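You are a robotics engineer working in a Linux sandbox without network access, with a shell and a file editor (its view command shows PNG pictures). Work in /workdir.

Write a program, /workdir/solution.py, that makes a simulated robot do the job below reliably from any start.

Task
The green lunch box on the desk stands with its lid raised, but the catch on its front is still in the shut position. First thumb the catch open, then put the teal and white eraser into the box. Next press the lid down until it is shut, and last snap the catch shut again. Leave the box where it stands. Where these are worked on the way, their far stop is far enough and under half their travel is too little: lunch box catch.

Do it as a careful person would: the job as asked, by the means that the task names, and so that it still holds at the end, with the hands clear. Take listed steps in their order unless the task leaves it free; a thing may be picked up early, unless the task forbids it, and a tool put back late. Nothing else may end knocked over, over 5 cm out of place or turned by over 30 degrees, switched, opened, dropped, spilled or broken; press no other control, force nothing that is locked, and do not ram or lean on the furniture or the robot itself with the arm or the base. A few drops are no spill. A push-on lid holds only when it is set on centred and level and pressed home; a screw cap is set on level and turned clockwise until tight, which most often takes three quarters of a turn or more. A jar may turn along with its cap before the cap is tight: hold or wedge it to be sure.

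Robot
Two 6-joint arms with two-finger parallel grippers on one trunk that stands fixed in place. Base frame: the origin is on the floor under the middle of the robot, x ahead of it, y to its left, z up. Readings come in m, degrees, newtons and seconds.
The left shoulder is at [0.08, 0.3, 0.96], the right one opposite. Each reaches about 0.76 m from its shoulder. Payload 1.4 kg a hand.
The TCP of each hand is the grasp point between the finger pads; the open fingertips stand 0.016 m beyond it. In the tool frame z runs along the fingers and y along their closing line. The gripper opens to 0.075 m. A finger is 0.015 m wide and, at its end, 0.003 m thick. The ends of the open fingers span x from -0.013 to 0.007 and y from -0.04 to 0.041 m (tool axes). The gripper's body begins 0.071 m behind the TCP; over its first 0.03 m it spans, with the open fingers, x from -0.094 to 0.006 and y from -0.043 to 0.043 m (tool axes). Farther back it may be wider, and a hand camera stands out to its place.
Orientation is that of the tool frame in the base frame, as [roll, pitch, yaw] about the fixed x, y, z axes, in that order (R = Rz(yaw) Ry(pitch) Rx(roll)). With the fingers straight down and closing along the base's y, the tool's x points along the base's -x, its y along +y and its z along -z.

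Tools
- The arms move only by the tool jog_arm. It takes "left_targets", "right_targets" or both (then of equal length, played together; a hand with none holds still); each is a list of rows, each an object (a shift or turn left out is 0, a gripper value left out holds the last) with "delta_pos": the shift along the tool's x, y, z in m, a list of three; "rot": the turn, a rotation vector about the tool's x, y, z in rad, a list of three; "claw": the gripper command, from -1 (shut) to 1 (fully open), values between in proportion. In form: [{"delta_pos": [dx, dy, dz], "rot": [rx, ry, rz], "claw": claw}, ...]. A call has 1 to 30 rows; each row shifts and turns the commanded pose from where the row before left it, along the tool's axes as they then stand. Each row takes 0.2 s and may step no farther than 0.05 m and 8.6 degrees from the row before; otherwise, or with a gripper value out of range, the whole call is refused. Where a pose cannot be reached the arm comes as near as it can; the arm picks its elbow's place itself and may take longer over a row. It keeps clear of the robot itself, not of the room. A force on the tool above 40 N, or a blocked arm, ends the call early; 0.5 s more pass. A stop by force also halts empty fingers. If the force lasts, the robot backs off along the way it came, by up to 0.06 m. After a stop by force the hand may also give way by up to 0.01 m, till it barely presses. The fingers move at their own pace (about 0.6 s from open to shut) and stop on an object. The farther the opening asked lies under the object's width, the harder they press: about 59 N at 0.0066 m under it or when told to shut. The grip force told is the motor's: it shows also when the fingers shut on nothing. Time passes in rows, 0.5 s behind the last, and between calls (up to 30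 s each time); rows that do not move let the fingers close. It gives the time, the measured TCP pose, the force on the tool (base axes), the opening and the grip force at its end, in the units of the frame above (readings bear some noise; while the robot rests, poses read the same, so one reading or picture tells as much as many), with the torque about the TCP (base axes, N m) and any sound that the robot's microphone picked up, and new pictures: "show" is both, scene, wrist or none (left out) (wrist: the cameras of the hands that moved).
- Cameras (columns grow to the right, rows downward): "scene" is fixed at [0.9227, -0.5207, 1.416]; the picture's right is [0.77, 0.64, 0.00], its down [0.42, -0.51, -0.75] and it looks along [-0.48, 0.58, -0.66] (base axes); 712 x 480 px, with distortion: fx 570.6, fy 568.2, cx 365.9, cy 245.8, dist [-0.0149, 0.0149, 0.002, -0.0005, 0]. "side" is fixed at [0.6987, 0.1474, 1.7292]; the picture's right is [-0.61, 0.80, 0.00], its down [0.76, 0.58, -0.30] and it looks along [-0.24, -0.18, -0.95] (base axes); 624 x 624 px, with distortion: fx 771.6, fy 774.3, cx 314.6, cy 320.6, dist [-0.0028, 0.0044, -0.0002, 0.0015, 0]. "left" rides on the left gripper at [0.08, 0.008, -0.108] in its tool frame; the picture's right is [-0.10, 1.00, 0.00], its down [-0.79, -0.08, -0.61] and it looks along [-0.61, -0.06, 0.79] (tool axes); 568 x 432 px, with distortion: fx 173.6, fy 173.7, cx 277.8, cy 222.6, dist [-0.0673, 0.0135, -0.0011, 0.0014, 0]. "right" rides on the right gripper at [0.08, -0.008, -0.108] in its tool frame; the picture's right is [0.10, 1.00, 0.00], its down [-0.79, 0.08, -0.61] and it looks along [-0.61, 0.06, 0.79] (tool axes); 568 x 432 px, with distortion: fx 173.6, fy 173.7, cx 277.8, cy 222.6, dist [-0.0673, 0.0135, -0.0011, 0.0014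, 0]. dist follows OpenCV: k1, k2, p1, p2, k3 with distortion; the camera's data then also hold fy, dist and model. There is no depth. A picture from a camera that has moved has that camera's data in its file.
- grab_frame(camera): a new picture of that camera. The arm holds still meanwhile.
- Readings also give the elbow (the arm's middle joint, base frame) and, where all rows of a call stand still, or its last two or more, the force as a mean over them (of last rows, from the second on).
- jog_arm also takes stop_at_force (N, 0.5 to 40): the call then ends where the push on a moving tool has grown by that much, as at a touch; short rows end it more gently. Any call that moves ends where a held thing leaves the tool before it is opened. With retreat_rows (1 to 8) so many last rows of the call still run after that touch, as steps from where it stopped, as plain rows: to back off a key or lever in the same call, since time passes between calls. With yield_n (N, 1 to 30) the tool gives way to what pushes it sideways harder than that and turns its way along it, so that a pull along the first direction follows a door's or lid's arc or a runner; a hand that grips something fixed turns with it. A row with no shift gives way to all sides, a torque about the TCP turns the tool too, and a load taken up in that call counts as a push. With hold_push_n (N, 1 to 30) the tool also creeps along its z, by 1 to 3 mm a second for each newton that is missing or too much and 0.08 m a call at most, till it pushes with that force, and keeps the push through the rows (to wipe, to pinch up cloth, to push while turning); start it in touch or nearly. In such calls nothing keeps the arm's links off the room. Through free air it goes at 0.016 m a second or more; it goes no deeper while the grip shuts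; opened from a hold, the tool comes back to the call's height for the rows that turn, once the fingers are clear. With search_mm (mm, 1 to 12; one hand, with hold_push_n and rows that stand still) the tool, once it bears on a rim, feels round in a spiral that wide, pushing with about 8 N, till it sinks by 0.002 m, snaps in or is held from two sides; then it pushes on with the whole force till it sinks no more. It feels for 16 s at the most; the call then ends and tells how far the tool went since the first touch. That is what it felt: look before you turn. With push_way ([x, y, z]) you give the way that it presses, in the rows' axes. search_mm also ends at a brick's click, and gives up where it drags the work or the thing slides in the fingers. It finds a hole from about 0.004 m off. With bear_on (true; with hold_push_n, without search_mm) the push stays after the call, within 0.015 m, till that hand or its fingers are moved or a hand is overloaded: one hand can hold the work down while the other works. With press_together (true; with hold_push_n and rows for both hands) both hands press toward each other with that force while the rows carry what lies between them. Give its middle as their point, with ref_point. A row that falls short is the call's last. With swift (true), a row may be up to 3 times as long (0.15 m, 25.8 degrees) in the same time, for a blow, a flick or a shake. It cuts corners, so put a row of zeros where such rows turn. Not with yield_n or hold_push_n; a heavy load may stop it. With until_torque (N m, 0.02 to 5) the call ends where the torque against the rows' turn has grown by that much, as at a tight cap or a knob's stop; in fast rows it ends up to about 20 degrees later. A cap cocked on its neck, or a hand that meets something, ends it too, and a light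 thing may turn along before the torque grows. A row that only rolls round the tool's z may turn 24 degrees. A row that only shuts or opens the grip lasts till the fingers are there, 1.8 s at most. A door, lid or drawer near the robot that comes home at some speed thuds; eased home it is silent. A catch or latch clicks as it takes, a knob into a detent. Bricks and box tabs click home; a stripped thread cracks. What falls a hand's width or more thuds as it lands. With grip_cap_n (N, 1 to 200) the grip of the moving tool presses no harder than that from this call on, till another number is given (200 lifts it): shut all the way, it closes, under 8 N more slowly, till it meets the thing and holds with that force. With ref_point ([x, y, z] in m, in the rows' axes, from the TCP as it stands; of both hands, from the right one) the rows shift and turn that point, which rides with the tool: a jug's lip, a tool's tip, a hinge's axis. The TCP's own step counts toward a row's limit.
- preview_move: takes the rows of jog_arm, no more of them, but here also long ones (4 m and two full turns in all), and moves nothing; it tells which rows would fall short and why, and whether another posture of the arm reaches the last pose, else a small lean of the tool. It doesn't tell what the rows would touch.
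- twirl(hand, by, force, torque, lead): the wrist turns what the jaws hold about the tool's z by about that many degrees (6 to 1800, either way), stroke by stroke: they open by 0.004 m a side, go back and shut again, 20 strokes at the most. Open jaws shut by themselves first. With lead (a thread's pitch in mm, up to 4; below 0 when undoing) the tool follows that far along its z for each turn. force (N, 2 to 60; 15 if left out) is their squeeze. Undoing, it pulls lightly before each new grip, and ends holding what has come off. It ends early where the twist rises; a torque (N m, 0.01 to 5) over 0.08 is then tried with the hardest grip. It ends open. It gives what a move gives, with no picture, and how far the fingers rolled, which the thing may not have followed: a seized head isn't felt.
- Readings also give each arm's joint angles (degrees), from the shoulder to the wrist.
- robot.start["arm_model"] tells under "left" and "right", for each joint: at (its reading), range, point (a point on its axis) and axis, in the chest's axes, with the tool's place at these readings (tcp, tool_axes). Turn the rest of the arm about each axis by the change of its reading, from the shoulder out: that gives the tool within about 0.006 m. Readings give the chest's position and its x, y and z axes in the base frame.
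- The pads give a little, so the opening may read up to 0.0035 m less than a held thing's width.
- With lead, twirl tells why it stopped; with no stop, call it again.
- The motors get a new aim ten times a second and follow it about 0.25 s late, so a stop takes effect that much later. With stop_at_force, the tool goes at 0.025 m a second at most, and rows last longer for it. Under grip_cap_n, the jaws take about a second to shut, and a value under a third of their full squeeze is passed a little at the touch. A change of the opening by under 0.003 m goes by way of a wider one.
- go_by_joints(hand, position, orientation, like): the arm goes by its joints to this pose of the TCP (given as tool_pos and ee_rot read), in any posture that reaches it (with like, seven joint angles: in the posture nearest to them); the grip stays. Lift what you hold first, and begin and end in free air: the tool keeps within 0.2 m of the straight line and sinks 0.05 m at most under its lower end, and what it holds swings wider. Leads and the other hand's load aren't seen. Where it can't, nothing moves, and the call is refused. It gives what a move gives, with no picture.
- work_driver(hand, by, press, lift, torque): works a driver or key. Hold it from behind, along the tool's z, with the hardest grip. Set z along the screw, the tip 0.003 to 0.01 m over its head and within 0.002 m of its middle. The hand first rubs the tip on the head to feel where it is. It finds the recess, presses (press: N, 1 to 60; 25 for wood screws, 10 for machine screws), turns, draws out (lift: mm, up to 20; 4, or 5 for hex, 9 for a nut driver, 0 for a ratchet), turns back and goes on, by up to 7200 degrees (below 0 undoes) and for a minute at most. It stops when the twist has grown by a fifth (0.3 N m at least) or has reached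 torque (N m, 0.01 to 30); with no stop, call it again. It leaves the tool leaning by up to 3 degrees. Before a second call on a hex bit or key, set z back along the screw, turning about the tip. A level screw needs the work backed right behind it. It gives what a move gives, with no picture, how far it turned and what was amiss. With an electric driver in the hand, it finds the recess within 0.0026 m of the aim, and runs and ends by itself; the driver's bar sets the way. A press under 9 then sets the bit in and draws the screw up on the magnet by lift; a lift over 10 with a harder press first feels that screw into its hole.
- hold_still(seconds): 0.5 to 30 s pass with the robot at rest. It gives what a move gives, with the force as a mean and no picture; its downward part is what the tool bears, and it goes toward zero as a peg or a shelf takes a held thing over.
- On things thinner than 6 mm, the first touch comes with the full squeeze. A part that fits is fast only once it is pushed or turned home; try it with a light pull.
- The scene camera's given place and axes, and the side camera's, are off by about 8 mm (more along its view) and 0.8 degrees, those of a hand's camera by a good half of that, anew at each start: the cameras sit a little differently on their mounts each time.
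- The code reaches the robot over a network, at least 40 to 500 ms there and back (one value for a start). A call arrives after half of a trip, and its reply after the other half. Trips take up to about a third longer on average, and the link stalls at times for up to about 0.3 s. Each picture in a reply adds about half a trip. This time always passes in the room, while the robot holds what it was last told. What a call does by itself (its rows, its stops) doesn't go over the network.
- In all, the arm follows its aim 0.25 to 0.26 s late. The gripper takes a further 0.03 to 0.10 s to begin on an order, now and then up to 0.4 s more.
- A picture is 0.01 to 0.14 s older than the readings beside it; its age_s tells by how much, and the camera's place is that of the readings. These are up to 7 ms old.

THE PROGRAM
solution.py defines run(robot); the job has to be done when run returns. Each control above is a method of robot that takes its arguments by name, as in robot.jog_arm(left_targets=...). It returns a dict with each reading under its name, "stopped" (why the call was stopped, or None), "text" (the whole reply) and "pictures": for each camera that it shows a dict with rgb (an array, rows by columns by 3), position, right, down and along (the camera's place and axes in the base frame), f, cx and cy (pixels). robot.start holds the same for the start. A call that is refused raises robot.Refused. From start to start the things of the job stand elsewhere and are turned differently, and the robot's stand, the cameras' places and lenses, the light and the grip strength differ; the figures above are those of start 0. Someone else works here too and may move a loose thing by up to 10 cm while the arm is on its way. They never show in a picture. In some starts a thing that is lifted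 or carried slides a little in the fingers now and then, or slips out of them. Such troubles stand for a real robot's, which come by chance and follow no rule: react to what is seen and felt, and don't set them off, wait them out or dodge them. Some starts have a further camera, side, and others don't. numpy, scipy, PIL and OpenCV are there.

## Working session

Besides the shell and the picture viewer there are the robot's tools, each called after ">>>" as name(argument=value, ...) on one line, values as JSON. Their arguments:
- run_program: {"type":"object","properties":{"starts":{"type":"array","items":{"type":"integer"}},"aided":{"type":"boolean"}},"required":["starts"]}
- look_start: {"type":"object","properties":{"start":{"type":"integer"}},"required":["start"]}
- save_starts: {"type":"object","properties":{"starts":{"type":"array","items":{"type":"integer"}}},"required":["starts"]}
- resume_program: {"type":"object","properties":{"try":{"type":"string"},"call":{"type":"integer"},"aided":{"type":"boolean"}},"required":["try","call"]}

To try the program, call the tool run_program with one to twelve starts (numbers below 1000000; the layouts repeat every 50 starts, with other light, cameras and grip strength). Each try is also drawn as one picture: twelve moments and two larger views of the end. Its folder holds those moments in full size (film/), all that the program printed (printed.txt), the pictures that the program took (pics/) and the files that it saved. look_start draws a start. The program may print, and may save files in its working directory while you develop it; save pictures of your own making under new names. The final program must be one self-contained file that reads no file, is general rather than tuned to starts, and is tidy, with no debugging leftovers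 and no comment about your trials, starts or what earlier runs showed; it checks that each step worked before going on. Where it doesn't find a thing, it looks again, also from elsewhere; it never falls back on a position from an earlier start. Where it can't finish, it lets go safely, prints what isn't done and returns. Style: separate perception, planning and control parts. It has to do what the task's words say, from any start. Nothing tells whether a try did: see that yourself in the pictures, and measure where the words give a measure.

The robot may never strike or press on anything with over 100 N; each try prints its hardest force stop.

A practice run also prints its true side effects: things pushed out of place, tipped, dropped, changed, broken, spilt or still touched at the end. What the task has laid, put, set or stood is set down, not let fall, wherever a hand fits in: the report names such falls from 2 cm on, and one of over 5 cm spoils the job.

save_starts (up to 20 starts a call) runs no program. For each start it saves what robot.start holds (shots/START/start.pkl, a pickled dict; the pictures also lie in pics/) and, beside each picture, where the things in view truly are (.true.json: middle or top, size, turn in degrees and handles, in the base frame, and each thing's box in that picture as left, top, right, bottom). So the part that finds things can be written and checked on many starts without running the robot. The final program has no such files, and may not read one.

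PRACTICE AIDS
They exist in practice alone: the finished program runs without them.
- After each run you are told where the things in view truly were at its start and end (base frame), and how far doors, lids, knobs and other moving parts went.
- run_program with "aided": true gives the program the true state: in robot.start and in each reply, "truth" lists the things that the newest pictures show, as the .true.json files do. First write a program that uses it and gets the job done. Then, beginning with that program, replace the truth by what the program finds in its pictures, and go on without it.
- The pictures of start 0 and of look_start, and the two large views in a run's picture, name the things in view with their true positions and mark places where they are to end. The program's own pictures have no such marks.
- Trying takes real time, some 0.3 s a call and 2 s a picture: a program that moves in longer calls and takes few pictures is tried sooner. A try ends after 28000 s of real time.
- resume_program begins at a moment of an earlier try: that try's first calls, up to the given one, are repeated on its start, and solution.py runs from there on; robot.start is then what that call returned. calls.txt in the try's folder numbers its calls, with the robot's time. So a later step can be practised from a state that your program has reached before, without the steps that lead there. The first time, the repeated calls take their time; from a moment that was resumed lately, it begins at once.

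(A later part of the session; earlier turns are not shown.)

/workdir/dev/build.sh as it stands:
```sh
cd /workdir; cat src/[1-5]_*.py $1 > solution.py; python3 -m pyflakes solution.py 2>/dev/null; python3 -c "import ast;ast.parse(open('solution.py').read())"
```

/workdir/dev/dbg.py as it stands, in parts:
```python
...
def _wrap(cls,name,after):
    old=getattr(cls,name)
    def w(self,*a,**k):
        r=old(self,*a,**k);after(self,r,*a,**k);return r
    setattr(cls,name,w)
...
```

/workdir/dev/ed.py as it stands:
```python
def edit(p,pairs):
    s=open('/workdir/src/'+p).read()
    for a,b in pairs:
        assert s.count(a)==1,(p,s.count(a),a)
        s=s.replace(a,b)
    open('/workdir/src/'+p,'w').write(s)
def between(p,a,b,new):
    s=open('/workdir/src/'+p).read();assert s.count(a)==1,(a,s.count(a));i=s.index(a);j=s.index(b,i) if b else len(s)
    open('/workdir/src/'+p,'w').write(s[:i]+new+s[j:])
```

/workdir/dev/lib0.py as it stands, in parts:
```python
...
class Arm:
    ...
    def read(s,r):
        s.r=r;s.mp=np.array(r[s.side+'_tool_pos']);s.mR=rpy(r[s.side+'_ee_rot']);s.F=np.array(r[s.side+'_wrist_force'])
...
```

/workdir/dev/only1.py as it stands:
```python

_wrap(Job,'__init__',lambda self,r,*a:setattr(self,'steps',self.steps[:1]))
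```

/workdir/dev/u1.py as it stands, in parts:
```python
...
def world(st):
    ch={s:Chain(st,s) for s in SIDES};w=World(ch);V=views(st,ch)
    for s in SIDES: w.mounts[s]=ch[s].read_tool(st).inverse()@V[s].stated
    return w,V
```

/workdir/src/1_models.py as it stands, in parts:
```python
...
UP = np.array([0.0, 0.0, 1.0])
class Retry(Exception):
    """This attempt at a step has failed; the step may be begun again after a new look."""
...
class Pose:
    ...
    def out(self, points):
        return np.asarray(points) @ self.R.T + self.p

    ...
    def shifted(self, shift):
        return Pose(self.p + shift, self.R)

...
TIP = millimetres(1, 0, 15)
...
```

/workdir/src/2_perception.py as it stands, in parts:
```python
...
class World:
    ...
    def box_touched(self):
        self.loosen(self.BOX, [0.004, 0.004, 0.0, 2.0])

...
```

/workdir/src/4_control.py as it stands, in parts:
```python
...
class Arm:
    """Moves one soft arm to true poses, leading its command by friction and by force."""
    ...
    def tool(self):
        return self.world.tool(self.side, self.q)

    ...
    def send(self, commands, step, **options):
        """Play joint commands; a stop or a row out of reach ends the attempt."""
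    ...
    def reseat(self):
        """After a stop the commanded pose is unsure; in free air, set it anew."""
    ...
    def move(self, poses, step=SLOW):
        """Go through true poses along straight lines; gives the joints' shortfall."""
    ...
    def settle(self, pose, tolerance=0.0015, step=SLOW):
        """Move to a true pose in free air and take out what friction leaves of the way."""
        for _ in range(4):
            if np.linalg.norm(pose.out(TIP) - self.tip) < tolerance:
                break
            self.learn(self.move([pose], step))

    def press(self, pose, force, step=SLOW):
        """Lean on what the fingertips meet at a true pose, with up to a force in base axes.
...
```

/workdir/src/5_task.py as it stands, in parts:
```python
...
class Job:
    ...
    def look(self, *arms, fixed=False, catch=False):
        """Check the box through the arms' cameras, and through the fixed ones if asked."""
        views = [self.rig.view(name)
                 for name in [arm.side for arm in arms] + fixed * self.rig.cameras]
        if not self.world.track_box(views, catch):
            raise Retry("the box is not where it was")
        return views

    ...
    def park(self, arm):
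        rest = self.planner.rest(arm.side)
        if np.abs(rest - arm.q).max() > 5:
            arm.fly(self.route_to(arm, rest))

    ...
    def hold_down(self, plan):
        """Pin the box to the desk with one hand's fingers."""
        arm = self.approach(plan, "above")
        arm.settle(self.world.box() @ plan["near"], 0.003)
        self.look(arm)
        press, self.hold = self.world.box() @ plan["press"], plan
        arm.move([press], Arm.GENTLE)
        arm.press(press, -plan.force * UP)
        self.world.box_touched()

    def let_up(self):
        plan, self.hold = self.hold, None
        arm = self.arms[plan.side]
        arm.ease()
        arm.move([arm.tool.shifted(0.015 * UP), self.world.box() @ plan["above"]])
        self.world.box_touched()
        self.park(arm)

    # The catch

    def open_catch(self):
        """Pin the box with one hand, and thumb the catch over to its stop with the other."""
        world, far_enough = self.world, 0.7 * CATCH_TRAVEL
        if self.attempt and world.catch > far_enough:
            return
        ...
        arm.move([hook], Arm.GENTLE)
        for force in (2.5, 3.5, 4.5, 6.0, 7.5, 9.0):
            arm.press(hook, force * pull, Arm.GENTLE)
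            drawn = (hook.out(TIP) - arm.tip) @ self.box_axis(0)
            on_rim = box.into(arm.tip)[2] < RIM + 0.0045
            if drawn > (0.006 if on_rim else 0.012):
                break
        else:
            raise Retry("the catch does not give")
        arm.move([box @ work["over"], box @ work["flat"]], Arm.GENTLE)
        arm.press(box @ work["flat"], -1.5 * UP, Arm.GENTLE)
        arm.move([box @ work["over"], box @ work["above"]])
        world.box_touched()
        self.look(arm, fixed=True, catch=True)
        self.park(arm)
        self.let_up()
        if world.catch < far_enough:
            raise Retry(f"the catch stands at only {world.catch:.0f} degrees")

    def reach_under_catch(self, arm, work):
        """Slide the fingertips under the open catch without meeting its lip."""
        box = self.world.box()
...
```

View /workdir/runs/049_start711/film.png

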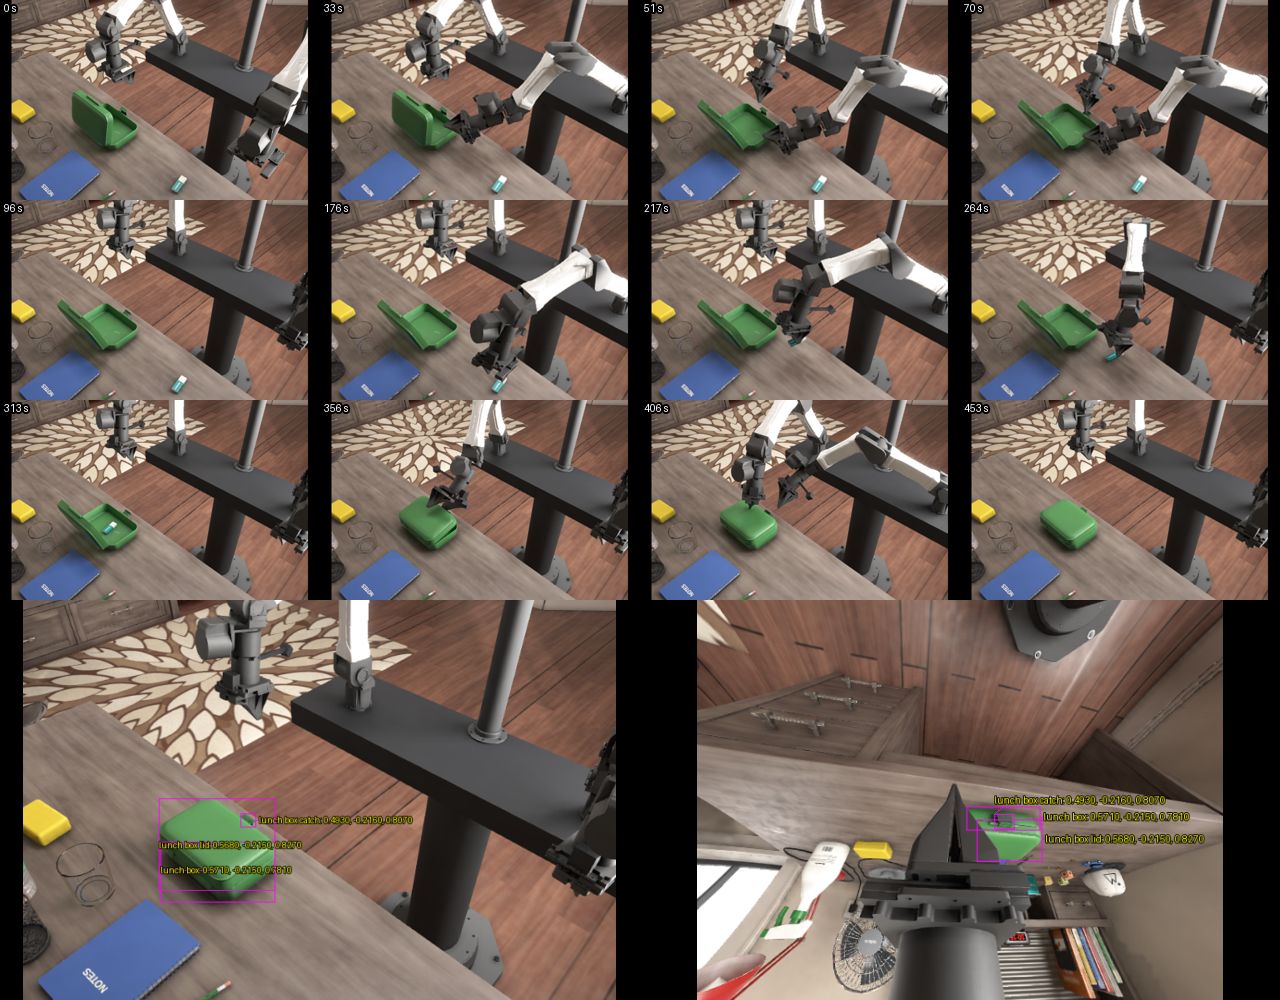

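>>> resume_program(try="049_start721", call=35, aided=true)

```text
start 721: the program ran to its end; ended at 90 s after 4 calls; force stops 0; side effects: lunch box is still touched; lunch box catch is still touched; picture: runs/053_start721/film.png
truly, at the start (base frame, m): lunch box catch middle [0.501, -0.191, 0.807], turned to 0.0 degrees (shut 0.0, open 80.0); eraser middle [0.444, 0.042, 0.766], turned -118.0 degrees; lunch box middle [0.579, -0.189, 0.781], turned -89.0 degrees; lunch box lid middle [0.653, -0.187, 0.881], turned to 75.0 degrees (shut 0.0, open 105.0); coin middle [0.7, 0.2, 0.761], turned -90.0 degrees; tumbler middle [0.73, -0.32, 0.806], turned -90.0 degrees; rear wheel middle [0.743, 0.36, 0.766], turned to 0.0 degrees (shut 0.0, open 360.0); toy car middle [0.75, 0.34, 0.773], turned -70.0 degrees; front wheel middle [0.757, 0.32, 0.766], turned to 0.0 degrees (shut 0.0, open 360.0); coin middle [0.78, 0.2, 0.761], turned -90.0 degrees; sponge middle [0.72, -0.56, 0.778]; coin middle [0.79, 0.145, 0.761], turned -90.0 degrees
truly, at the end (base frame, m): lunch box catch middle [0.488, -0.191, 0.787], turned to 80.0 degrees (shut 0.0, open 80.0); eraser middle [0.444, 0.042, 0.766], turned -118.0 degrees; lunch box middle [0.578, -0.189, 0.781], turned -89.0 degrees; lunch box lid middle [0.69, -0.187, 0.87], turned to 105.0 degrees (shut 0.0, open 105.0); notebook middle [0.825, -0.1, 0.766], turned -86.0 degrees; pencil middle [0.81, 0.04, 0.764], turned -8.0 degrees; tumbler middle [0.73, -0.32, 0.806], turned -90.0 degrees; coin middle [0.7, 0.2, 0.761], turned -90.0 degrees; coin middle [0.79, 0.145, 0.761], turned -90.0 degrees; coin middle [0.78, 0.2, 0.761], turned -90.0 degrees; pen pot middle [0.87, -0.3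, 0.809], turned -90.0 degrees; water bottle middle [0.83, -0.42, 0.866], turned -90.0 degrees; sponge middle [0.72, -0.56, 0.778]; lid middle [0.83, -0.42, 0.97], turned -90.0 degrees; money tin middle [0.96, 0.13, 0.805], turned -90.0 degrees; front wheel middle [0.757, 0.32, 0.766], turned to 0.0 degrees (shut 0.0, open 360.0)
truly, parts that move: lunch box catch turns from 0 (shut) to 80 (open) degrees: 0 at the start, 0 to 80 on the way, 80 at the end; lunch box lid turns from 0 (shut) to 105 (open) degrees: 75 at the start, 75 to 105 on the way, 105 at the end; rear wheel turns from 0 (shut) to 360 (open) degrees: 0 at the start, 0 to 0 on the way, 0 at the end; front wheel turns from 0 (shut) to 360 (open) degrees: 0 at the start, 0 to 0 on the way, 0 at the end
time 86.9; left_tool_pos [0.5621, -0.0887, 0.8189]; left_ee_rot [-105.8, -0.7, -128.1]; left_wrist_force [0.3, 0.3, 5.0]; right_tool_pos [0.4892, -0.1976, 0.7932]; right_ee_rot [-178.7, 35.0, -177.3]; right_wrist_force [1.1, -0.4, 2.0]; right_ft_torque [-0.03, -0.12, -0.02]; stopped None; heard None;
```

>>> resume_program(try="049_start721", call=36, aided=true)

```text
start 721: the program ran to its end; ended at 92 s after 4 calls; force stops 0; side effects: lunch box is still touched; lunch box catch is still touched; picture: runs/054_start721/film.png
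truly, at the start (base frame, m): lunch box catch middle [0.501, -0.191, 0.807], turned to 0.0 degrees (shut 0.0, open 80.0); eraser middle [0.444, 0.042, 0.766], turned -118.0 degrees; lunch box middle [0.579, -0.189, 0.781], turned -89.0 degrees; lunch box lid middle [0.653, -0.187, 0.881], turned to 75.0 degrees (shut 0.0, open 105.0); coin middle [0.7, 0.2, 0.761], turned -90.0 degrees; tumbler middle [0.73, -0.32, 0.806], turned -90.0 degrees; rear wheel middle [0.743, 0.36, 0.766], turned to 0.0 degrees (shut 0.0, open 360.0); toy car middle [0.75, 0.34, 0.773], turned -70.0 degrees; front wheel middle [0.757, 0.32, 0.766], turned to 0.0 degrees (shut 0.0, open 360.0); coin middle [0.78, 0.2, 0.761], turned -90.0 degrees; sponge middle [0.72, -0.56, 0.778]; coin middle [0.79, 0.145, 0.761], turned -90.0 degrees
truly, at the end (base frame, m): lunch box catch middle [0.488, -0.191, 0.787], turned to 80.0 degrees (shut 0.0, open 80.0); eraser middle [0.444, 0.042, 0.766], turned -118.0 degrees; lunch box middle [0.578, -0.189, 0.781], turned -89.0 degrees; lunch box lid middle [0.69, -0.187, 0.87], turned to 105.0 degrees (shut 0.0, open 105.0); notebook middle [0.825, -0.1, 0.766], turned -86.0 degrees; pencil middle [0.81, 0.04, 0.764], turned -8.0 degrees; tumbler middle [0.73, -0.32, 0.806], turned -90.0 degrees; coin middle [0.7, 0.2, 0.761], turned -90.0 degrees; coin middle [0.79, 0.145, 0.761], turned -90.0 degrees; coin middle [0.78, 0.2, 0.761], turned -90.0 degrees; pen pot middle [0.87, -0.3, 0.809], turned -90.0 degrees; water bottle middle [0.83, -0.42, 0.866], turned -90.0 degrees; sponge middle [0.72, -0.56, 0.778]; lid middle [0.83, -0.42, 0.97], turned -90.0 degrees; money tin middle [0.96, 0.13, 0.805], turned -90.0 degrees; front wheel middle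 [0.757, 0.32, 0.766], turned to 0.0 degrees (shut 0.0, open 360.0)
truly, parts that move: lunch box catch turns from 0 (shut) to 80 (open) degrees: 0 at the start, 0 to 80 on the way, 80 at the end; lunch box lid turns from 0 (shut) to 105 (open) degrees: 75 at the start, 75 to 105 on the way, 105 at the end; rear wheel turns from 0 (shut) to 360 (open) degrees: 0 at the start, 0 to 0 on the way, 0 at the end; front wheel turns from 0 (shut) to 360 (open) degrees: 0 at the start, 0 to 0 on the way, 0 at the end
time 88.5; left_tool_pos [0.5621, -0.0887, 0.8189]; left_ee_rot [-105.8, -0.7, -128.1]; left_wrist_force [0.3, 0.5, 5.1]; right_tool_pos [0.4878, -0.1979, 0.7935]; right_ee_rot [-178.6, 34.4, -177.2]; right_wrist_force [2.3, -0.2, 2.1]; right_ft_torque [-0.03, -0.15, 0.0]; stopped None; heard None;
```

>>> resume_program(try="049_start721", call=38, aided=true)

```text
start 721: the program ran to its end; ended at 97 s after 4 calls; force stops 0; side effects: lunch box is still touched; picture: runs/055_start721/film.png
truly, at the start (base frame, m): lunch box catch middle [0.501, -0.191, 0.807], turned to 0.0 degrees (shut 0.0, open 80.0); eraser middle [0.444, 0.042, 0.766], turned -118.0 degrees; lunch box middle [0.579, -0.189, 0.781], turned -89.0 degrees; lunch box lid middle [0.653, -0.187, 0.881], turned to 75.0 degrees (shut 0.0, open 105.0); coin middle [0.7, 0.2, 0.761], turned -90.0 degrees; tumbler middle [0.73, -0.32, 0.806], turned -90.0 degrees; rear wheel middle [0.743, 0.36, 0.766], turned to 0.0 degrees (shut 0.0, open 360.0); toy car middle [0.75, 0.34, 0.773], turned -70.0 degrees; front wheel middle [0.757, 0.32, 0.766], turned to 0.0 degrees (shut 0.0, open 360.0); coin middle [0.78, 0.2, 0.761], turned -90.0 degrees; sponge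 middle [0.72, -0.56, 0.778]; coin middle [0.79, 0.145, 0.761], turned -90.0 degrees
truly, at the end (base frame, m): lunch box catch middle [0.454, -0.178, 0.787], turned to 80.0 degrees (shut 0.0, open 80.0); eraser middle [0.444, 0.042, 0.766], turned -118.0 degrees; lunch box middle [0.541, -0.198, 0.782], turned -103.0 degrees; lunch box lid middle [0.65, -0.222, 0.87], turned to 105.0 degrees (shut 0.0, open 105.0); notebook middle [0.825, -0.1, 0.766], turned -86.0 degrees; tumbler middle [0.73, -0.32, 0.806], turned -90.0 degrees; pencil middle [0.81, 0.04, 0.764], turned -8.0 degrees; coin middle [0.7, 0.2, 0.761], turned -90.0 degrees; coin middle [0.79, 0.145, 0.761], turned -90.0 degrees; pen pot middle [0.87, -0.3, 0.809], turned -90.0 degrees; coin middle [0.78, 0.2, 0.761], turned -90.0 degrees; water bottle middle [0.83, -0.42, 0.866], turned -90.0 degrees
truly, parts that move: lunch box catch turns from 0 (shut) to 80 (open) degrees: 0 at the start, 0 to 80 on the way, 80 at the end; lunch box lid turns from 0 (shut) to 105 (open) degrees: 75 at the start, 75 to 105 on the way, 105 at the end; rear wheel turns from 0 (shut) to 360 (open) degrees: 0 at the start, 0 to 0 on the way, 0 at the end; front wheel turns from 0 (shut) to 360 (open) degrees: 0 at the start, 0 to 0 on the way, 0 at the end
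time 93.2; left_tool_pos [0.5515, -0.0989, 0.8189]; left_ee_rot [-105.9, -1.3, -130.9]; left_wrist_force [0.2, -1.2, 4.7]; right_tool_pos [0.4001, -0.2047, 0.7921]; right_ee_rot [-177.2, 27.1, -175.6]; right_wrist_force [5.0, 0.1, -3.5]; right_ft_torque [0.0, -0.07, 0.09]; stopped None; heard None;
```

>>> resume_program(try="049_start721", call=40, aided=true)

```text
start 721: the program ran to its end; ended at 104 s after 4 calls; force stops 0; side effects: none; picture: runs/056_start721/film.png
truly, at the start (base frame, m): lunch box catch middle [0.501, -0.191, 0.807], turned to 0.0 degrees (shut 0.0, open 80.0); eraser middle [0.444, 0.042, 0.766], turned -118.0 degrees; lunch box middle [0.579, -0.189, 0.781], turned -89.0 degrees; lunch box lid middle [0.653, -0.187, 0.881], turned to 75.0 degrees (shut 0.0, open 105.0); coin middle [0.7, 0.2, 0.761], turned -90.0 degrees; tumbler middle [0.73, -0.32, 0.806], turned -90.0 degrees; rear wheel middle [0.743, 0.36, 0.766], turned to 0.0 degrees (shut 0.0, open 360.0); toy car middle [0.75, 0.34, 0.773], turned -70.0 degrees; front wheel middle [0.757, 0.32, 0.766], turned to 0.0 degrees (shut 0.0, open 360.0); coin middle [0.78, 0.2, 0.761], turned -90.0 degrees; sponge middle [0.72, -0.56, 0.778]; coin middle [0.79, 0.145, 0.761], turned -90.0 degrees
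truly, at the end (base frame, m): lunch box catch middle [0.455, -0.172, 0.787], turned to 80.0 degrees (shut 0.0, open 80.0); eraser middle [0.444, 0.042, 0.766], turned -118.0 degrees; lunch box middle [0.542, -0.194, 0.781], turned -104.0 degrees; lunch box lid middle [0.65, -0.222, 0.87], turned to 105.0 degrees (shut 0.0, open 105.0); pencil middle [0.81, 0.04, 0.764], turned -8.0 degrees; coin middle [0.7, 0.2, 0.761], turned -90.0 degrees; notebook middle [0.825, -0.1, 0.766], turned -86.0 degrees; coin middle [0.79, 0.145, 0.761], turned -90.0 degrees; tumbler middle [0.73, -0.32, 0.806], turned -90.0 degrees; coin middle [0.78, 0.2, 0.761], turned -90.0 degrees; pen pot middle [0.87, -0.3, 0.809], turned -90.0 degrees
truly, parts that move: lunch box catch turns from 0 (shut) to 80 (open) degrees: 0 at the start, 0 to 80 on the way, 80 at the end; lunch box lid turns from 0 (shut) to 105 (open) degrees: 75 at the start, 75 to 105 on the way, 105 at the end; rear wheel turns from 0 (shut) to 360 (open) degrees: 0 at the start, 0 to 0 on the way, 0 at the end; front wheel turns from 0 (shut) to 360 (open) degrees: 0 at the start, 0 to 0 on the way, 0 at the end
time 100.7; left_tool_pos [0.5069, -0.0462, 0.8835]; left_ee_rot [-96.0, -1.1, -128.3]; left_wrist_force [5.1, -3.1, -5.5]; right_tool_pos [0.3997, -0.2046, 0.792]; right_ee_rot [-177.2, 27.0, -175.6]; right_wrist_force [3.0, 0.0, -2.5]; right_ft_torque [0.0, -0.05, 0.06]; stopped None; heard None;
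```

```bash
cd /workdir && cat > /tmp/tail.py <<'E'

def run(robot):
    print([l for l in robot.start['text'].split('\n') if not l.startswith(('left_','chest','right_elbow','right_open','right_fin','left joints','right joints'))])
E
sh dev/build.sh /tmp/tail.py; python3 - <<'E'
import cv2,numpy as np,glob
rows=[]
for r in ('051','053','055'):
    g=lambda n:cv2.imread(sorted(glob.glob(f'runs/{r}_start721/pics/*_{n}.png'))[-1])
    s=g('scene');h,w=s.shape[:2]
    fit=lambda im:cv2.resize(im,(520,390),interpolation=cv2.INTER_CUBIC)
    l=g('left');rr=g('right')
    rows.append(np.hstack([fit(s[int(h*.35):int(h*.95),int(w*.25):int(w*.7)]),fit(l),fit(rr)]))
cv2.imwrite('dev/m1.png',np.vstack(rows))
E
```

```text
(no output)
```

>>> resume_program(try="049_start721", call=35)

```text
start 721: the program ran to its end; ended at 87 s after 0 calls; force stops 0; side effects: lunch box is still touched; lunch box catch is still touched; picture: runs/057_start721/film.png
truly, at the start (base frame, m): lunch box catch middle [0.501, -0.191, 0.807], turned to 0.0 degrees (shut 0.0, open 80.0); eraser middle [0.444, 0.042, 0.766], turned -118.0 degrees; lunch box middle [0.579, -0.189, 0.781], turned -89.0 degrees; lunch box lid middle [0.653, -0.187, 0.881], turned to 75.0 degrees (shut 0.0, open 105.0); coin middle [0.7, 0.2, 0.761], turned -90.0 degrees; tumbler middle [0.73, -0.32, 0.806], turned -90.0 degrees; rear wheel middle [0.743, 0.36, 0.766], turned to 0.0 degrees (shut 0.0, open 360.0); toy car middle [0.75, 0.34, 0.773], turned -70.0 degrees; front wheel middle [0.757, 0.32, 0.766], turned to 0.0 degrees (shut 0.0, open 360.0); coin middle [0.78, 0.2, 0.761], turned -90.0 degrees; sponge middle [0.72, -0.56, 0.778]; coin middle [0.79, 0.145, 0.761],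 turned -90.0 degrees
truly, at the end (base frame, m): lunch box catch middle [0.488, -0.191, 0.787], turned to 80.0 degrees (shut 0.0, open 80.0); eraser middle [0.444, 0.042, 0.766], turned -118.0 degrees; lunch box middle [0.578, -0.189, 0.781], turned -89.0 degrees; lunch box lid middle [0.69, -0.187, 0.87], turned to 105.0 degrees (shut 0.0, open 105.0); notebook middle [0.825, -0.1, 0.766], turned -86.0 degrees; pencil middle [0.81, 0.04, 0.764], turned -8.0 degrees; tumbler middle [0.73, -0.32, 0.806], turned -90.0 degrees; coin middle [0.7, 0.2, 0.761], turned -90.0 degrees; coin middle [0.79, 0.145, 0.761], turned -90.0 degrees; coin middle [0.78, 0.2, 0.761], turned -90.0 degrees; pen pot middle [0.87, -0.3, 0.809], turned -90.0 degrees; water bottle middle [0.83, -0.42, 0.866], turned -90.0 degrees; sponge middle [0.72, -0.56, 0.778]; lid middle [0.83, -0.42, 0.97], turned -90.0 degrees; money tin middle [0.96, 0.13, 0.805], turned -90.0 degrees; front wheel middle [0.757, 0.32, 0.766], turned to 0.0 degrees (shut 0.0, open 360.0)
truly, parts that move: lunch box catch turns from 0 (shut) to 80 (open) degrees: 0 at the start, 0 to 80 on the way, 80 at the end; lunch box lid turns from 0 (shut) to 105 (open) degrees: 75 at the start, 75 to 105 on the way, 105 at the end; rear wheel turns from 0 (shut) to 360 (open) degrees: 0 at the start, 0 to 0 on the way, 0 at the end; front wheel turns from 0 (shut) to 360 (open) degrees: 0 at the start, 0 to 0 on the way, 0 at the end
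['time: 86.9', 'right_tool_pos: [0.4892, -0.1976, 0.7932]', 'right_ee_rot: [-178.7, 35.0, -177.3]', 'right_wrist_force: [1.1, -0.4, 2.0]', 'right_ft_torque: [-0.03, -0.12, -0.02]', 'right_joint angles: [15.6, 31.1, 0.0, 115.1, -0.2, 98.7, 10.7]']
```

>>> resume_program(try="049_start721", call=36)

```text
start 721: the program ran to its end; ended at 89 s after 0 calls; force stops 0; side effects: lunch box is still touched; lunch box catch is still touched; picture: runs/058_start721/film.png
truly, at the start (base frame, m): lunch box catch middle [0.501, -0.191, 0.807], turned to 0.0 degrees (shut 0.0, open 80.0); eraser middle [0.444, 0.042, 0.766], turned -118.0 degrees; lunch box middle [0.579, -0.189, 0.781], turned -89.0 degrees; lunch box lid middle [0.653, -0.187, 0.881], turned to 75.0 degrees (shut 0.0, open 105.0); coin middle [0.7, 0.2, 0.761], turned -90.0 degrees; tumbler middle [0.73, -0.32, 0.806], turned -90.0 degrees; rear wheel middle [0.743, 0.36, 0.766], turned to 0.0 degrees (shut 0.0, open 360.0); toy car middle [0.75, 0.34, 0.773], turned -70.0 degrees; front wheel middle [0.757, 0.32, 0.766], turned to 0.0 degrees (shut 0.0, open 360.0); coin middle [0.78, 0.2, 0.761], turned -90.0 degrees; sponge middle [0.72, -0.56, 0.778]; coin middle [0.79, 0.145, 0.761], turned -90.0 degrees
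truly, at the end (base frame, m): lunch box catch middle [0.488, -0.191, 0.787], turned to 80.0 degrees (shut 0.0, open 80.0); eraser middle [0.444, 0.042, 0.766], turned -118.0 degrees; lunch box middle [0.578, -0.189, 0.781], turned -89.0 degrees; lunch box lid middle [0.69, -0.187, 0.87], turned to 105.0 degrees (shut 0.0, open 105.0); notebook middle [0.825, -0.1, 0.766], turned -86.0 degrees; pencil middle [0.81, 0.04, 0.764], turned -8.0 degrees; tumbler middle [0.73, -0.32, 0.806], turned -90.0 degrees; coin middle [0.7, 0.2, 0.761], turned -90.0 degrees; coin middle [0.79, 0.145, 0.761], turned -90.0 degrees; coin middle [0.78, 0.2, 0.761], turned -90.0 degrees; pen pot middle [0.87, -0.3, 0.809], turned -90.0 degrees; water bottle middle [0.83, -0.42, 0.866], turned -90.0 degrees; sponge middle [0.72, -0.56, 0.778]; lid middle [0.83, -0.42, 0.97], turned -90.0 degrees; money tin middle [0.96, 0.13, 0.805], turned -90.0 degrees; front wheel middle [0.757, 0.32, 0.766], turned to 0.0 degrees (shut 0.0, open 360.0)
truly, parts that move: lunch box catch turns from 0 (shut) to 80 (open) degrees: 0 at the start, 0 to 80 on the way, 80 at the end; lunch box lid turns from 0 (shut) to 105 (open) degrees: 75 at the start, 75 to 105 on the way, 105 at the end; rear wheel turns from 0 (shut) to 360 (open) degrees: 0 at the start, 0 to 0 on the way, 0 at the end; front wheel turns from 0 (shut) to 360 (open) degrees: 0 at the start, 0 to 0 on the way, 0 at the end
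['time: 88.5', 'right_tool_pos: [0.4878, -0.1979, 0.7935]', 'right_ee_rot: [-178.6, 34.4, -177.2]', 'right_wrist_force: [2.3, -0.2, 2.1]', 'right_ft_torque: [-0.03, -0.15, 0.0]', 'right_joint angles: [15.6, 31.0, 0.0, 114.7, 0.8, 98.6, 10.7]']
```

View /workdir/dev/m1.png

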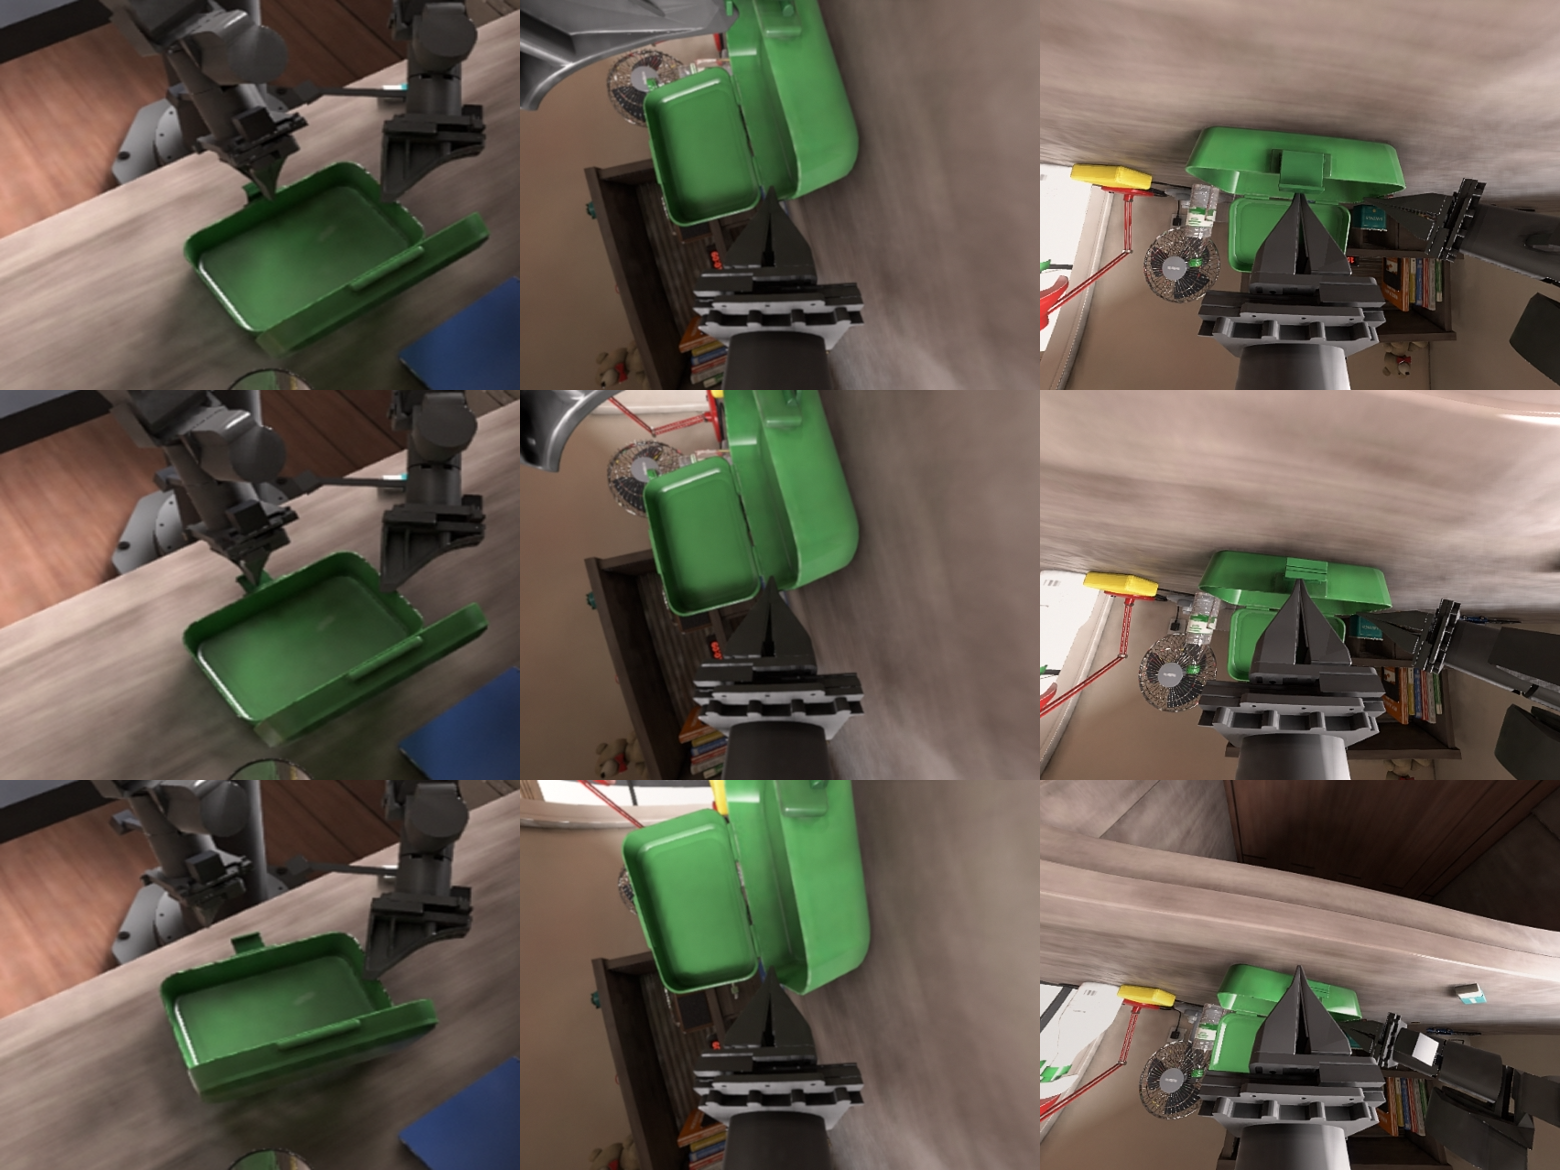

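```bash
cd /workdir && python3 - <<'E'
exec(open('dev/ed.py').read())
edit('5_task.py',[
('''        self.look(arm)
        box = world.box()
        arm.settle(box @ work["behind"], step=Arm.GENTLE)
''','''        self.look(arm)
        try:
            self.thumb_catch(arm, work)
        except Retry as trouble:
            print(f"Leaving the catch early: {trouble}.")
        # Straight up first: any other way out may hook the catch's lip and drag the box.
        arm.move([arm.tool.shifted(0.02 * UP), world.box() @ work["above"]])
        world.box_touched()
        self.look(arm, fixed=True, catch=True)
        self.park(arm)
        arm.reseat()
        self.let_up()
        if world.catch < far_enough:
            raise Retry(f"the catch stands at only {world.catch:.0f} degrees")

    def thumb_catch(self, arm, work):
        """Pull at the catch ever harder and, once it gives, lay it on its stop."""
        box = self.world.box()
        arm.settle(box @ work["behind"], step=Arm.GENTLE)
'''),
('''                break
        else:
            raise Retry("the catch does not give")
        arm.move([box @ work["over"], box @ work["flat"]], Arm.GENTLE)
        arm.press(box @ work["flat"], -1.5 * UP, Arm.GENTLE)
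        arm.move([box @ work["over"], box @ work["above"]])
        world.box_touched()
        self.look(arm, fixed=True, catch=True)
        self.park(arm)
        self.let_up()
        if world.catch < far_enough:
            raise Retry(f"the catch stands at only {world.catch:.0f} degrees")
''','''                arm.move([box @ work["over"], box @ work["flat"]], Arm.GENTLE)
                arm.press(box @ work["flat"], -1.5 * UP, Arm.GENTLE)
                return
'''),
])
E
sed -n '/def open_catch/,/def reach_under_catch/p' src/5_task.py
cat > dev/fault1.py <<'E'

_op=Arm.press;_F=dict(n=0)
def _press(self,pose,force,step=Arm.SLOW):
    _op(self,pose,force,step)
    if step==Arm.GENTLE and force[2]>-.9*np.linalg.norm(force):
        gave=np.linalg.norm(pose.out(TIP)-self.tip)>.016
        early=_F['n']==0 and _MODE[0] and np.linalg.norm(force)>2
        if gave or early:
            _F['n']+=1
            self.send([self.q+np.array([0,.2,-.2,.8,0,0])],.04);self.command,self.adrift=self.q,True
            raise Retry('emulated stop '+('after the catch gave' if gave else 'before the catch gave'))
Arm.press=_press
_MODE=[0]
_wrap(World,'find_box',lambda s,r,*a:_MODE.__setitem__(0,s.x[1]>-.14))
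E
cat dev/dbg.py dev/only1.py dev/fault1.py > /tmp/tail.py; sh dev/build.sh /tmp/tail.py
```

```text
    def open_catch(self):
        """Pin the box with one hand, and thumb the catch over to its stop with the other."""
        world, far_enough = self.world, 0.7 * CATCH_TRAVEL
        if self.attempt and world.catch > far_enough:
            return
        hold, work = self.planner.best_pair(self.planner.open_box_holds,
                                            self.planner.catch_openings)
        self.hold_down(hold)
        arm = self.approach(work, "above")
        if world.lid < 55:
            raise GiveUp("the lid has come down over the catch")
        arm.settle(world.box() @ work["behind"].shifted(0.012 * UP), 0.003)
        self.look(arm)
        try:
            self.thumb_catch(arm, work)
        except Retry as trouble:
            print(f"Leaving the catch early: {trouble}.")
        # Straight up first: any other way out may hook the catch's lip and drag the box.
        arm.move([arm.tool.shifted(0.02 * UP), world.box() @ work["above"]])
        world.box_touched()
        self.look(arm, fixed=True, catch=True)
        self.park(arm)
        arm.reseat()
        self.let_up()
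        if world.catch < far_enough:
            raise Retry(f"the catch stands at only {world.catch:.0f} degrees")

    def thumb_catch(self, arm, work):
        """Pull at the catch ever harder and, once it gives, lay it on its stop."""
        box = self.world.box()
        arm.settle(box @ work["behind"], step=Arm.GENTLE)
        hook = box @ work["hook"]
        pull = unit(hook.R[:, 0] - 0.5 * self.box_axis(0))
        arm.move([hook], Arm.GENTLE)
        for force in (2.5, 3.5, 4.5, 6.0, 7.5, 9.0):
            arm.press(hook, force * pull, Arm.GENTLE)
            drawn = (hook.out(TIP) - arm.tip) @ self.box_axis(0)
            on_rim = box.into(arm.tip)[2] < RIM + 0.0045
            if drawn > (0.006 if on_rim else 0.012):
                arm.move([box @ work["over"], box @ work["flat"]], Arm.GENTLE)
                arm.press(box @ work["flat"], -1.5 * UP, Arm.GENTLE)
                return

    def reach_under_catch(self, arm, work):
```

>>> run_program(starts=[721,144,143,198,146,178], aided=true)

```text
start 721: the program ran to its end; ended at 121 s after 50 calls; force stops 0; side effects: none; picture: runs/059_start721/film.png
truly, at the start (base frame, m): lunch box catch middle [0.501, -0.191, 0.807], turned to 0.0 degrees (shut 0.0, open 80.0); eraser middle [0.444, 0.042, 0.766], turned -118.0 degrees; lunch box middle [0.579, -0.189, 0.781], turned -89.0 degrees; lunch box lid middle [0.653, -0.187, 0.881], turned to 75.0 degrees (shut 0.0, open 105.0); coin middle [0.7, 0.2, 0.761], turned -90.0 degrees; tumbler middle [0.73, -0.32, 0.806], turned -90.0 degrees; rear wheel middle [0.743, 0.36, 0.766], turned to 0.0 degrees (shut 0.0, open 360.0); toy car middle [0.75, 0.34, 0.773], turned -70.0 degrees; front wheel middle [0.757, 0.32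, 0.766], turned to 0.0 degrees (shut 0.0, open 360.0); coin middle [0.78, 0.2, 0.761], turned -90.0 degrees; sponge middle [0.72, -0.56, 0.778]; coin middle [0.79, 0.145, 0.761], turned -90.0 degrees
truly, at the end (base frame, m): lunch box catch middle [0.488, -0.191, 0.787], turned to 80.0 degrees (shut 0.0, open 80.0); eraser middle [0.444, 0.042, 0.766], turned -118.0 degrees; lunch box middle [0.578, -0.189, 0.781], turned -89.0 degrees; lunch box lid middle [0.69, -0.187, 0.87], turned to 105.0 degrees (shut 0.0, open 105.0); tumbler middle [0.73, -0.32, 0.806], turned -90.0 degrees; coin middle [0.7, 0.2, 0.761], turned -90.0 degrees; rear wheel middle [0.743, 0.36, 0.766], turned to 0.0 degrees (shut 0.0, open 360.0)
truly, parts that move: lunch box catch turns from 0 (shut) to 80 (open) degrees: 0 at the start, 0 to 80 on the way, 80 at the end; lunch box lid turns from 0 (shut) to 105 (open) degrees: 75 at the start, 75 to 105 on the way, 105 at the end; rear wheel turns from 0 (shut) to 360 (open) degrees: 0 at the start, 0 to 0 on the way, 0 at the end; front wheel turns from 0 (shut) to 360 (open) degrees: 0 at the start, 0 to 0 on the way, 0 at the end
Leaving the catch early: emulated stop after the catch gave.
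Done: the eraser is in the lunch box, and lid and catch are shut.
sounds [] calls 50 real 187

start 144: the program ran to its end; ended at 80 s after 47 calls; force stops 0; side effects: none; picture: runs/059_start144/film.png
truly, at the start (base frame, m): lunch box catch middle [0.549, -0.219, 0.807], turned to 0.0 degrees (shut 0.0, open 80.0); eraser middle [0.526, 0.109, 0.766], turned -12.0 degrees; lunch box middle [0.627, -0.217, 0.781], turned -88.0 degrees; lunch box lid middle [0.701, -0.215, 0.881], turned to 75.0 degrees (shut 0.0, open 105.0); coin middle [0.75, 0.2, 0.761], turned -90.0 degrees; tumbler middle [0.78, -0.32, 0.806], turned -90.0 degrees; rear wheel middle [0.791, 0.36, 0.766], turned to 0.0 degrees (shut 0.0, open 360.0); toy car middle [0.798, 0.34, 0.773], turned -70.0 degrees; front wheel middle [0.805, 0.32, 0.766], turned to 0.0 degrees (shut 0.0, open 360.0)
truly, at the end (base frame, m): lunch box catch middle [0.535, -0.219, 0.787], turned to 80.0 degrees (shut 0.0, open 80.0); eraser middle [0.526, 0.109, 0.766], turned -12.0 degrees; lunch box middle [0.625, -0.217, 0.781], turned -89.0 degrees; lunch box lid middle [0.737, -0.215, 0.87], turned to 105.0 degrees (shut 0.0, open 105.0)
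truly, parts that move: lunch box catch turns from 0 (shut) to 80 (open) degrees: 0 at the start, 0 to 80 on the way, 80 at the end; lunch box lid turns from 0 (shut) to 105 (open) degrees: 75 at the start, 75 to 105 on the way, 105 at the end; rear wheel turns from 0 (shut) to 360 (open) degrees: 0 at the start, 0 to 0 on the way, 0 at the end; front wheel turns from 0 (shut) to 360 (open) degrees: 0 at the start, 0 to 0 on the way, 0 at the end
Leaving the catch early: emulated stop after the catch gave.
Done: the eraser is in the lunch box, and lid and catch are shut.
sounds [] calls 47 real 155

start 143: the program ran to its end; ended at 173 s after 86 calls; force stops 0; side effects: none; picture: runs/059_start143/film.png
truly, at the start (base frame, m): lunch box catch middle [0.338, -0.098, 0.807], turned to 0.0 degrees (shut 0.0, open 80.0); eraser middle [0.531, 0.085, 0.766], turned 175.0 degrees; lunch box middle [0.416, -0.088, 0.781], turned -83.0 degrees; lunch box lid middle [0.489, -0.079, 0.881], turned to 75.0 degrees (shut 0.0, open 105.0); toy car middle [0.604, 0.39, 0.773], turned -70.0 degrees; front wheel middle [0.611, 0.37, 0.766], turned to 0.0 degrees (shut 0.0, open 360.0); rear wheel middle [0.597, 0.41, 0.766], turned to 0.0 degrees (shut 0.0, open 360.0); coin middle [0.65, 0.25, 0.761], turned -90.0 degrees; tumbler middle [0.68, -0.27, 0.806], turned -90.0 degrees; letter block middle [0.714, 0.35, 0.777], turned -102.0 degrees; pencil middle [0.664, 0.09, 0.764], turned -8.0 degrees; coin middle [0.73, 0.25, 0.761], turned -90.0 degrees; sponge middle [0.67, -0.51, 0.778]; coin middle [0.74, 0.195, 0.761], turned -90.0 degrees; water bottle middle [0.78, -0.37, 0.866], turned -90.0 degrees; notebook middle [0.679, -0.05,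 0.766], turned -86.0 degrees
truly, at the end (base frame, m): lunch box catch middle [0.327, -0.1, 0.787], turned to 80.0 degrees (shut 0.0, open 80.0); eraser middle [0.531, 0.085, 0.766], turned 175.0 degrees; lunch box middle [0.416, -0.088, 0.781], turned -83.0 degrees; lunch box lid middle [0.527, -0.073, 0.87], turned to 105.0 degrees (shut 0.0, open 105.0); rear wheel middle [0.597, 0.41, 0.766], turned to 0.0 degrees (shut 0.0, open 360.0); toy car middle [0.604, 0.39, 0.773], turned -70.0 degrees; front wheel middle [0.611, 0.37, 0.766], turned to 0.0 degrees (shut 0.0, open 360.0); coin middle [0.65, 0.25, 0.761], turned -90.0 degrees; tumbler middle [0.68, -0.27, 0.806], turned -90.0 degrees; sponge middle [0.67, -0.51, 0.778]; letter block middle [0.714, 0.35, 0.777], turned -102.0 degrees; baseball cap middle [0.695, 0.537, 0.811], turned -65.0 degrees; coin middle [0.73, 0.25, 0.761], turned -90.0 degrees
truly, parts that move: lunch box catch turns from 0 (shut) to 80 (open) degrees: 0 at the start, 0 to 80 on the way, 80 at the end; lunch box lid turns from 0 (shut) to 105 (open) degrees: 75 at the start, 75 to 105 on the way, 105 at the end; front wheel turns from 0 (shut) to 360 (open) degrees: 0 at the start, 0 to 0 on the way, 0 at the end; rear wheel turns from 0 (shut) to 360 (open) degrees: 0 at the start, 0 to 0 on the way, 0 at the end
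Leaving the catch early: emulated stop before the catch gave.
Could not yet open the catch: the catch stands at only 1 degrees.
Done: the eraser is in the lunch box, and lid and catch are shut.
sounds [] calls 86 real 317

start 198: the program ran to its end; ended at 173 s after 88 calls; force stops 0; side effects: none; picture: runs/059_start198/film.png
truly, at the start (base frame, m): lunch box catch middle [0.573, -0.039, 0.807], turned to 0.0 degrees (shut 0.0, open 80.0); eraser middle [0.569, 0.208, 0.766], turned 109.0 degrees; lunch box middle [0.65, -0.052, 0.781], turned -100.0 degrees; lunch box lid middle [0.723, -0.064, 0.881], turned to 75.0 degrees (shut 0.0, open 105.0); coin middle [0.75, 0.3, 0.761], turned -90.0 degrees; tumbler middle [0.78, -0.22, 0.806], turned -90.0 degrees; sponge middle [0.77, -0.46, 0.778]
truly, at the end (base frame, m): lunch box catch middle [0.561, -0.037, 0.787], turned to 80.0 degrees (shut 0.0, open 80.0); eraser middle [0.569, 0.208, 0.766], turned 109.0 degrees; lunch box middle [0.649, -0.052, 0.781], turned -100.0 degrees; lunch box lid middle [0.76, -0.07, 0.87], turned to 105.0 degrees (shut 0.0, open 105.0)
truly, parts that move: lunch box catch turns from 0 (shut) to 80 (open) degrees: 0 at the start, 0 to 80 on the way, 80 at the end; lunch box lid turns from 0 (shut) to 105 (open) degrees: 75 at the start, 75 to 105 on the way, 105 at the end
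Leaving the catch early: emulated stop before the catch gave.
Could not yet open the catch: the catch stands at only 1 degrees.
Leaving the catch early: emulated stop after the catch gave.
Done: the eraser is in the lunch box, and lid and catch are shut.
sounds [] calls 88 real 293

start 146: the program ran to its end; ended at 83 s after 47 calls; force stops 0; side effects: none; picture: runs/059_start146/film.png
truly, at the start (base frame, m): lunch box catch middle [0.54, -0.284, 0.807], turned to 0.0 degrees (shut 0.0, open 80.0); eraser middle [0.691, 0.085, 0.766], turned -70.0 degrees; lunch box middle [0.618, -0.274, 0.781], turned -83.0 degrees; lunch box lid middle [0.691, -0.265, 0.881], turned to 75.0 degrees (shut 0.0, open 105.0); coin middle [0.75, 0.2, 0.761], turned -90.0 degrees; tumbler middle [0.78, -0.32, 0.806], turned -90.0 degrees; rear wheel middle [0.782, 0.36, 0.766], turned to 0.0 degrees (shut 0.0, open 360.0); toy car middle [0.789, 0.34, 0.773], turned -70.0 degrees; front wheel middle [0.796, 0.32, 0.766], turned to 0.0 degrees (shut 0.0, open 360.0)
truly, at the end (base frame, m): lunch box catch middle [0.528, -0.285, 0.787], turned to 80.0 degrees (shut 0.0, open 80.0); eraser middle [0.691, 0.085, 0.766], turned -70.0 degrees; lunch box middle [0.617, -0.274, 0.781], turned -83.0 degrees; lunch box lid middle [0.728, -0.261, 0.87], turned to 105.0 degrees (shut 0.0, open 105.0)
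truly, parts that move: lunch box catch turns from 0 (shut) to 80 (open) degrees: 0 at the start, 0 to 80 on the way, 80 at the end; lunch box lid turns from 0 (shut) to 105 (open) degrees: 75 at the start, 75 to 105 on the way, 105 at the end; rear wheel turns from 0 (shut) to 360 (open) degrees: 0 at the start, 0 to 0 on the way, 0 at the end; front wheel turns from 0 (shut) to 360 (open) degrees: 0 at the start, 0 to 0 on the way, 0 at the end
Leaving the catch early: emulated stop after the catch gave.
Done: the eraser is in the lunch box, and lid and catch are shut.
sounds [] calls 47 real 145

start 178: the program ran to its end; ended at 187 s after 86 calls; force stops 0; side effects: none; picture: runs/059_start178/film.png
truly, at the start (base frame, m): lunch box catch middle [0.373, -0.147, 0.807], turned to 0.0 degrees (shut 0.0, open 80.0); eraser middle [0.508, 0.116, 0.766], turned 86.0 degrees; lunch box middle [0.45, -0.133, 0.781], turned -80.0 degrees; lunch box lid middle [0.523, -0.12, 0.881], turned to 75.0 degrees (shut 0.0, open 105.0); toy car middle [0.604, 0.39, 0.773], turned -70.0 degrees; front wheel middle [0.611, 0.37, 0.766], turned to 0.0 degrees (shut 0.0, open 360.0); rear wheel middle [0.597, 0.41, 0.766], turned to 0.0 degrees (shut 0.0, open 360.0); coin middle [0.65, 0.25, 0.761], turned -90.0 degrees; tumbler middle [0.68, -0.27, 0.806], turned -90.0 degrees; letter block middle [0.714, 0.35, 0.777], turned -102.0 degrees; pencil middle [0.664, 0.09, 0.764], turned -8.0 degrees; sponge middle [0.67, -0.51, 0.778]; coin middle [0.73, 0.25, 0.761], turned -90.0 degrees; coin middle [0.74, 0.195, 0.761], turned -90.0 degrees; water bottle middle [0.78, -0.37, 0.866], turned -90.0 degrees; notebook middle [0.679, -0.05, 0.766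], turned -86.0 degrees
truly, at the end (base frame, m): lunch box catch middle [0.361, -0.149, 0.787], turned to 80.0 degrees (shut 0.0, open 80.0); eraser middle [0.508, 0.116, 0.766], turned 86.0 degrees; lunch box middle [0.45, -0.134, 0.781], turned -80.0 degrees; lunch box lid middle [0.56, -0.114, 0.87], turned to 105.0 degrees (shut 0.0, open 105.0); rear wheel middle [0.597, 0.41, 0.766], turned to 0.0 degrees (shut 0.0, open 360.0); toy car middle [0.604, 0.39, 0.773], turned -70.0 degrees; front wheel middle [0.611, 0.37, 0.766], turned to 0.0 degrees (shut 0.0, open 360.0); coin middle [0.65, 0.25, 0.761], turned -90.0 degrees; tumbler middle [0.68, -0.27, 0.806], turned -90.0 degrees; sponge middle [0.67, -0.51, 0.778]; letter block middle [0.714, 0.35, 0.777], turned -102.0 degrees; baseball cap middle [0.695, 0.537, 0.811], turned -65.0 degrees; coin middle [0.73, 0.25, 0.761], turned -90.0 degrees
truly, parts that move: lunch box catch turns from 0 (shut) to 80 (open) degrees: 0 at the start, 0 to 80 on the way, 80 at the end; lunch box lid turns from 0 (shut) to 105 (open) degrees: 75 at the start, 75 to 105 on the way, 105 at the end; front wheel turns from 0 (shut) to 360 (open) degrees: 0 at the start, 0 to 0 on the way, 0 at the end; rear wheel turns from 0 (shut) to 360 (open) degrees: 0 at the start, 0 to 0 on the way, 0 at the end
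Leaving the catch early: emulated stop before the catch gave.
Could not yet open the catch: the catch stands at only 0 degrees.
Leaving the catch early: emulated stop after the catch gave.
Done: the eraser is in the lunch box, and lid and catch are shut.
sounds [] calls 86 real 328
```

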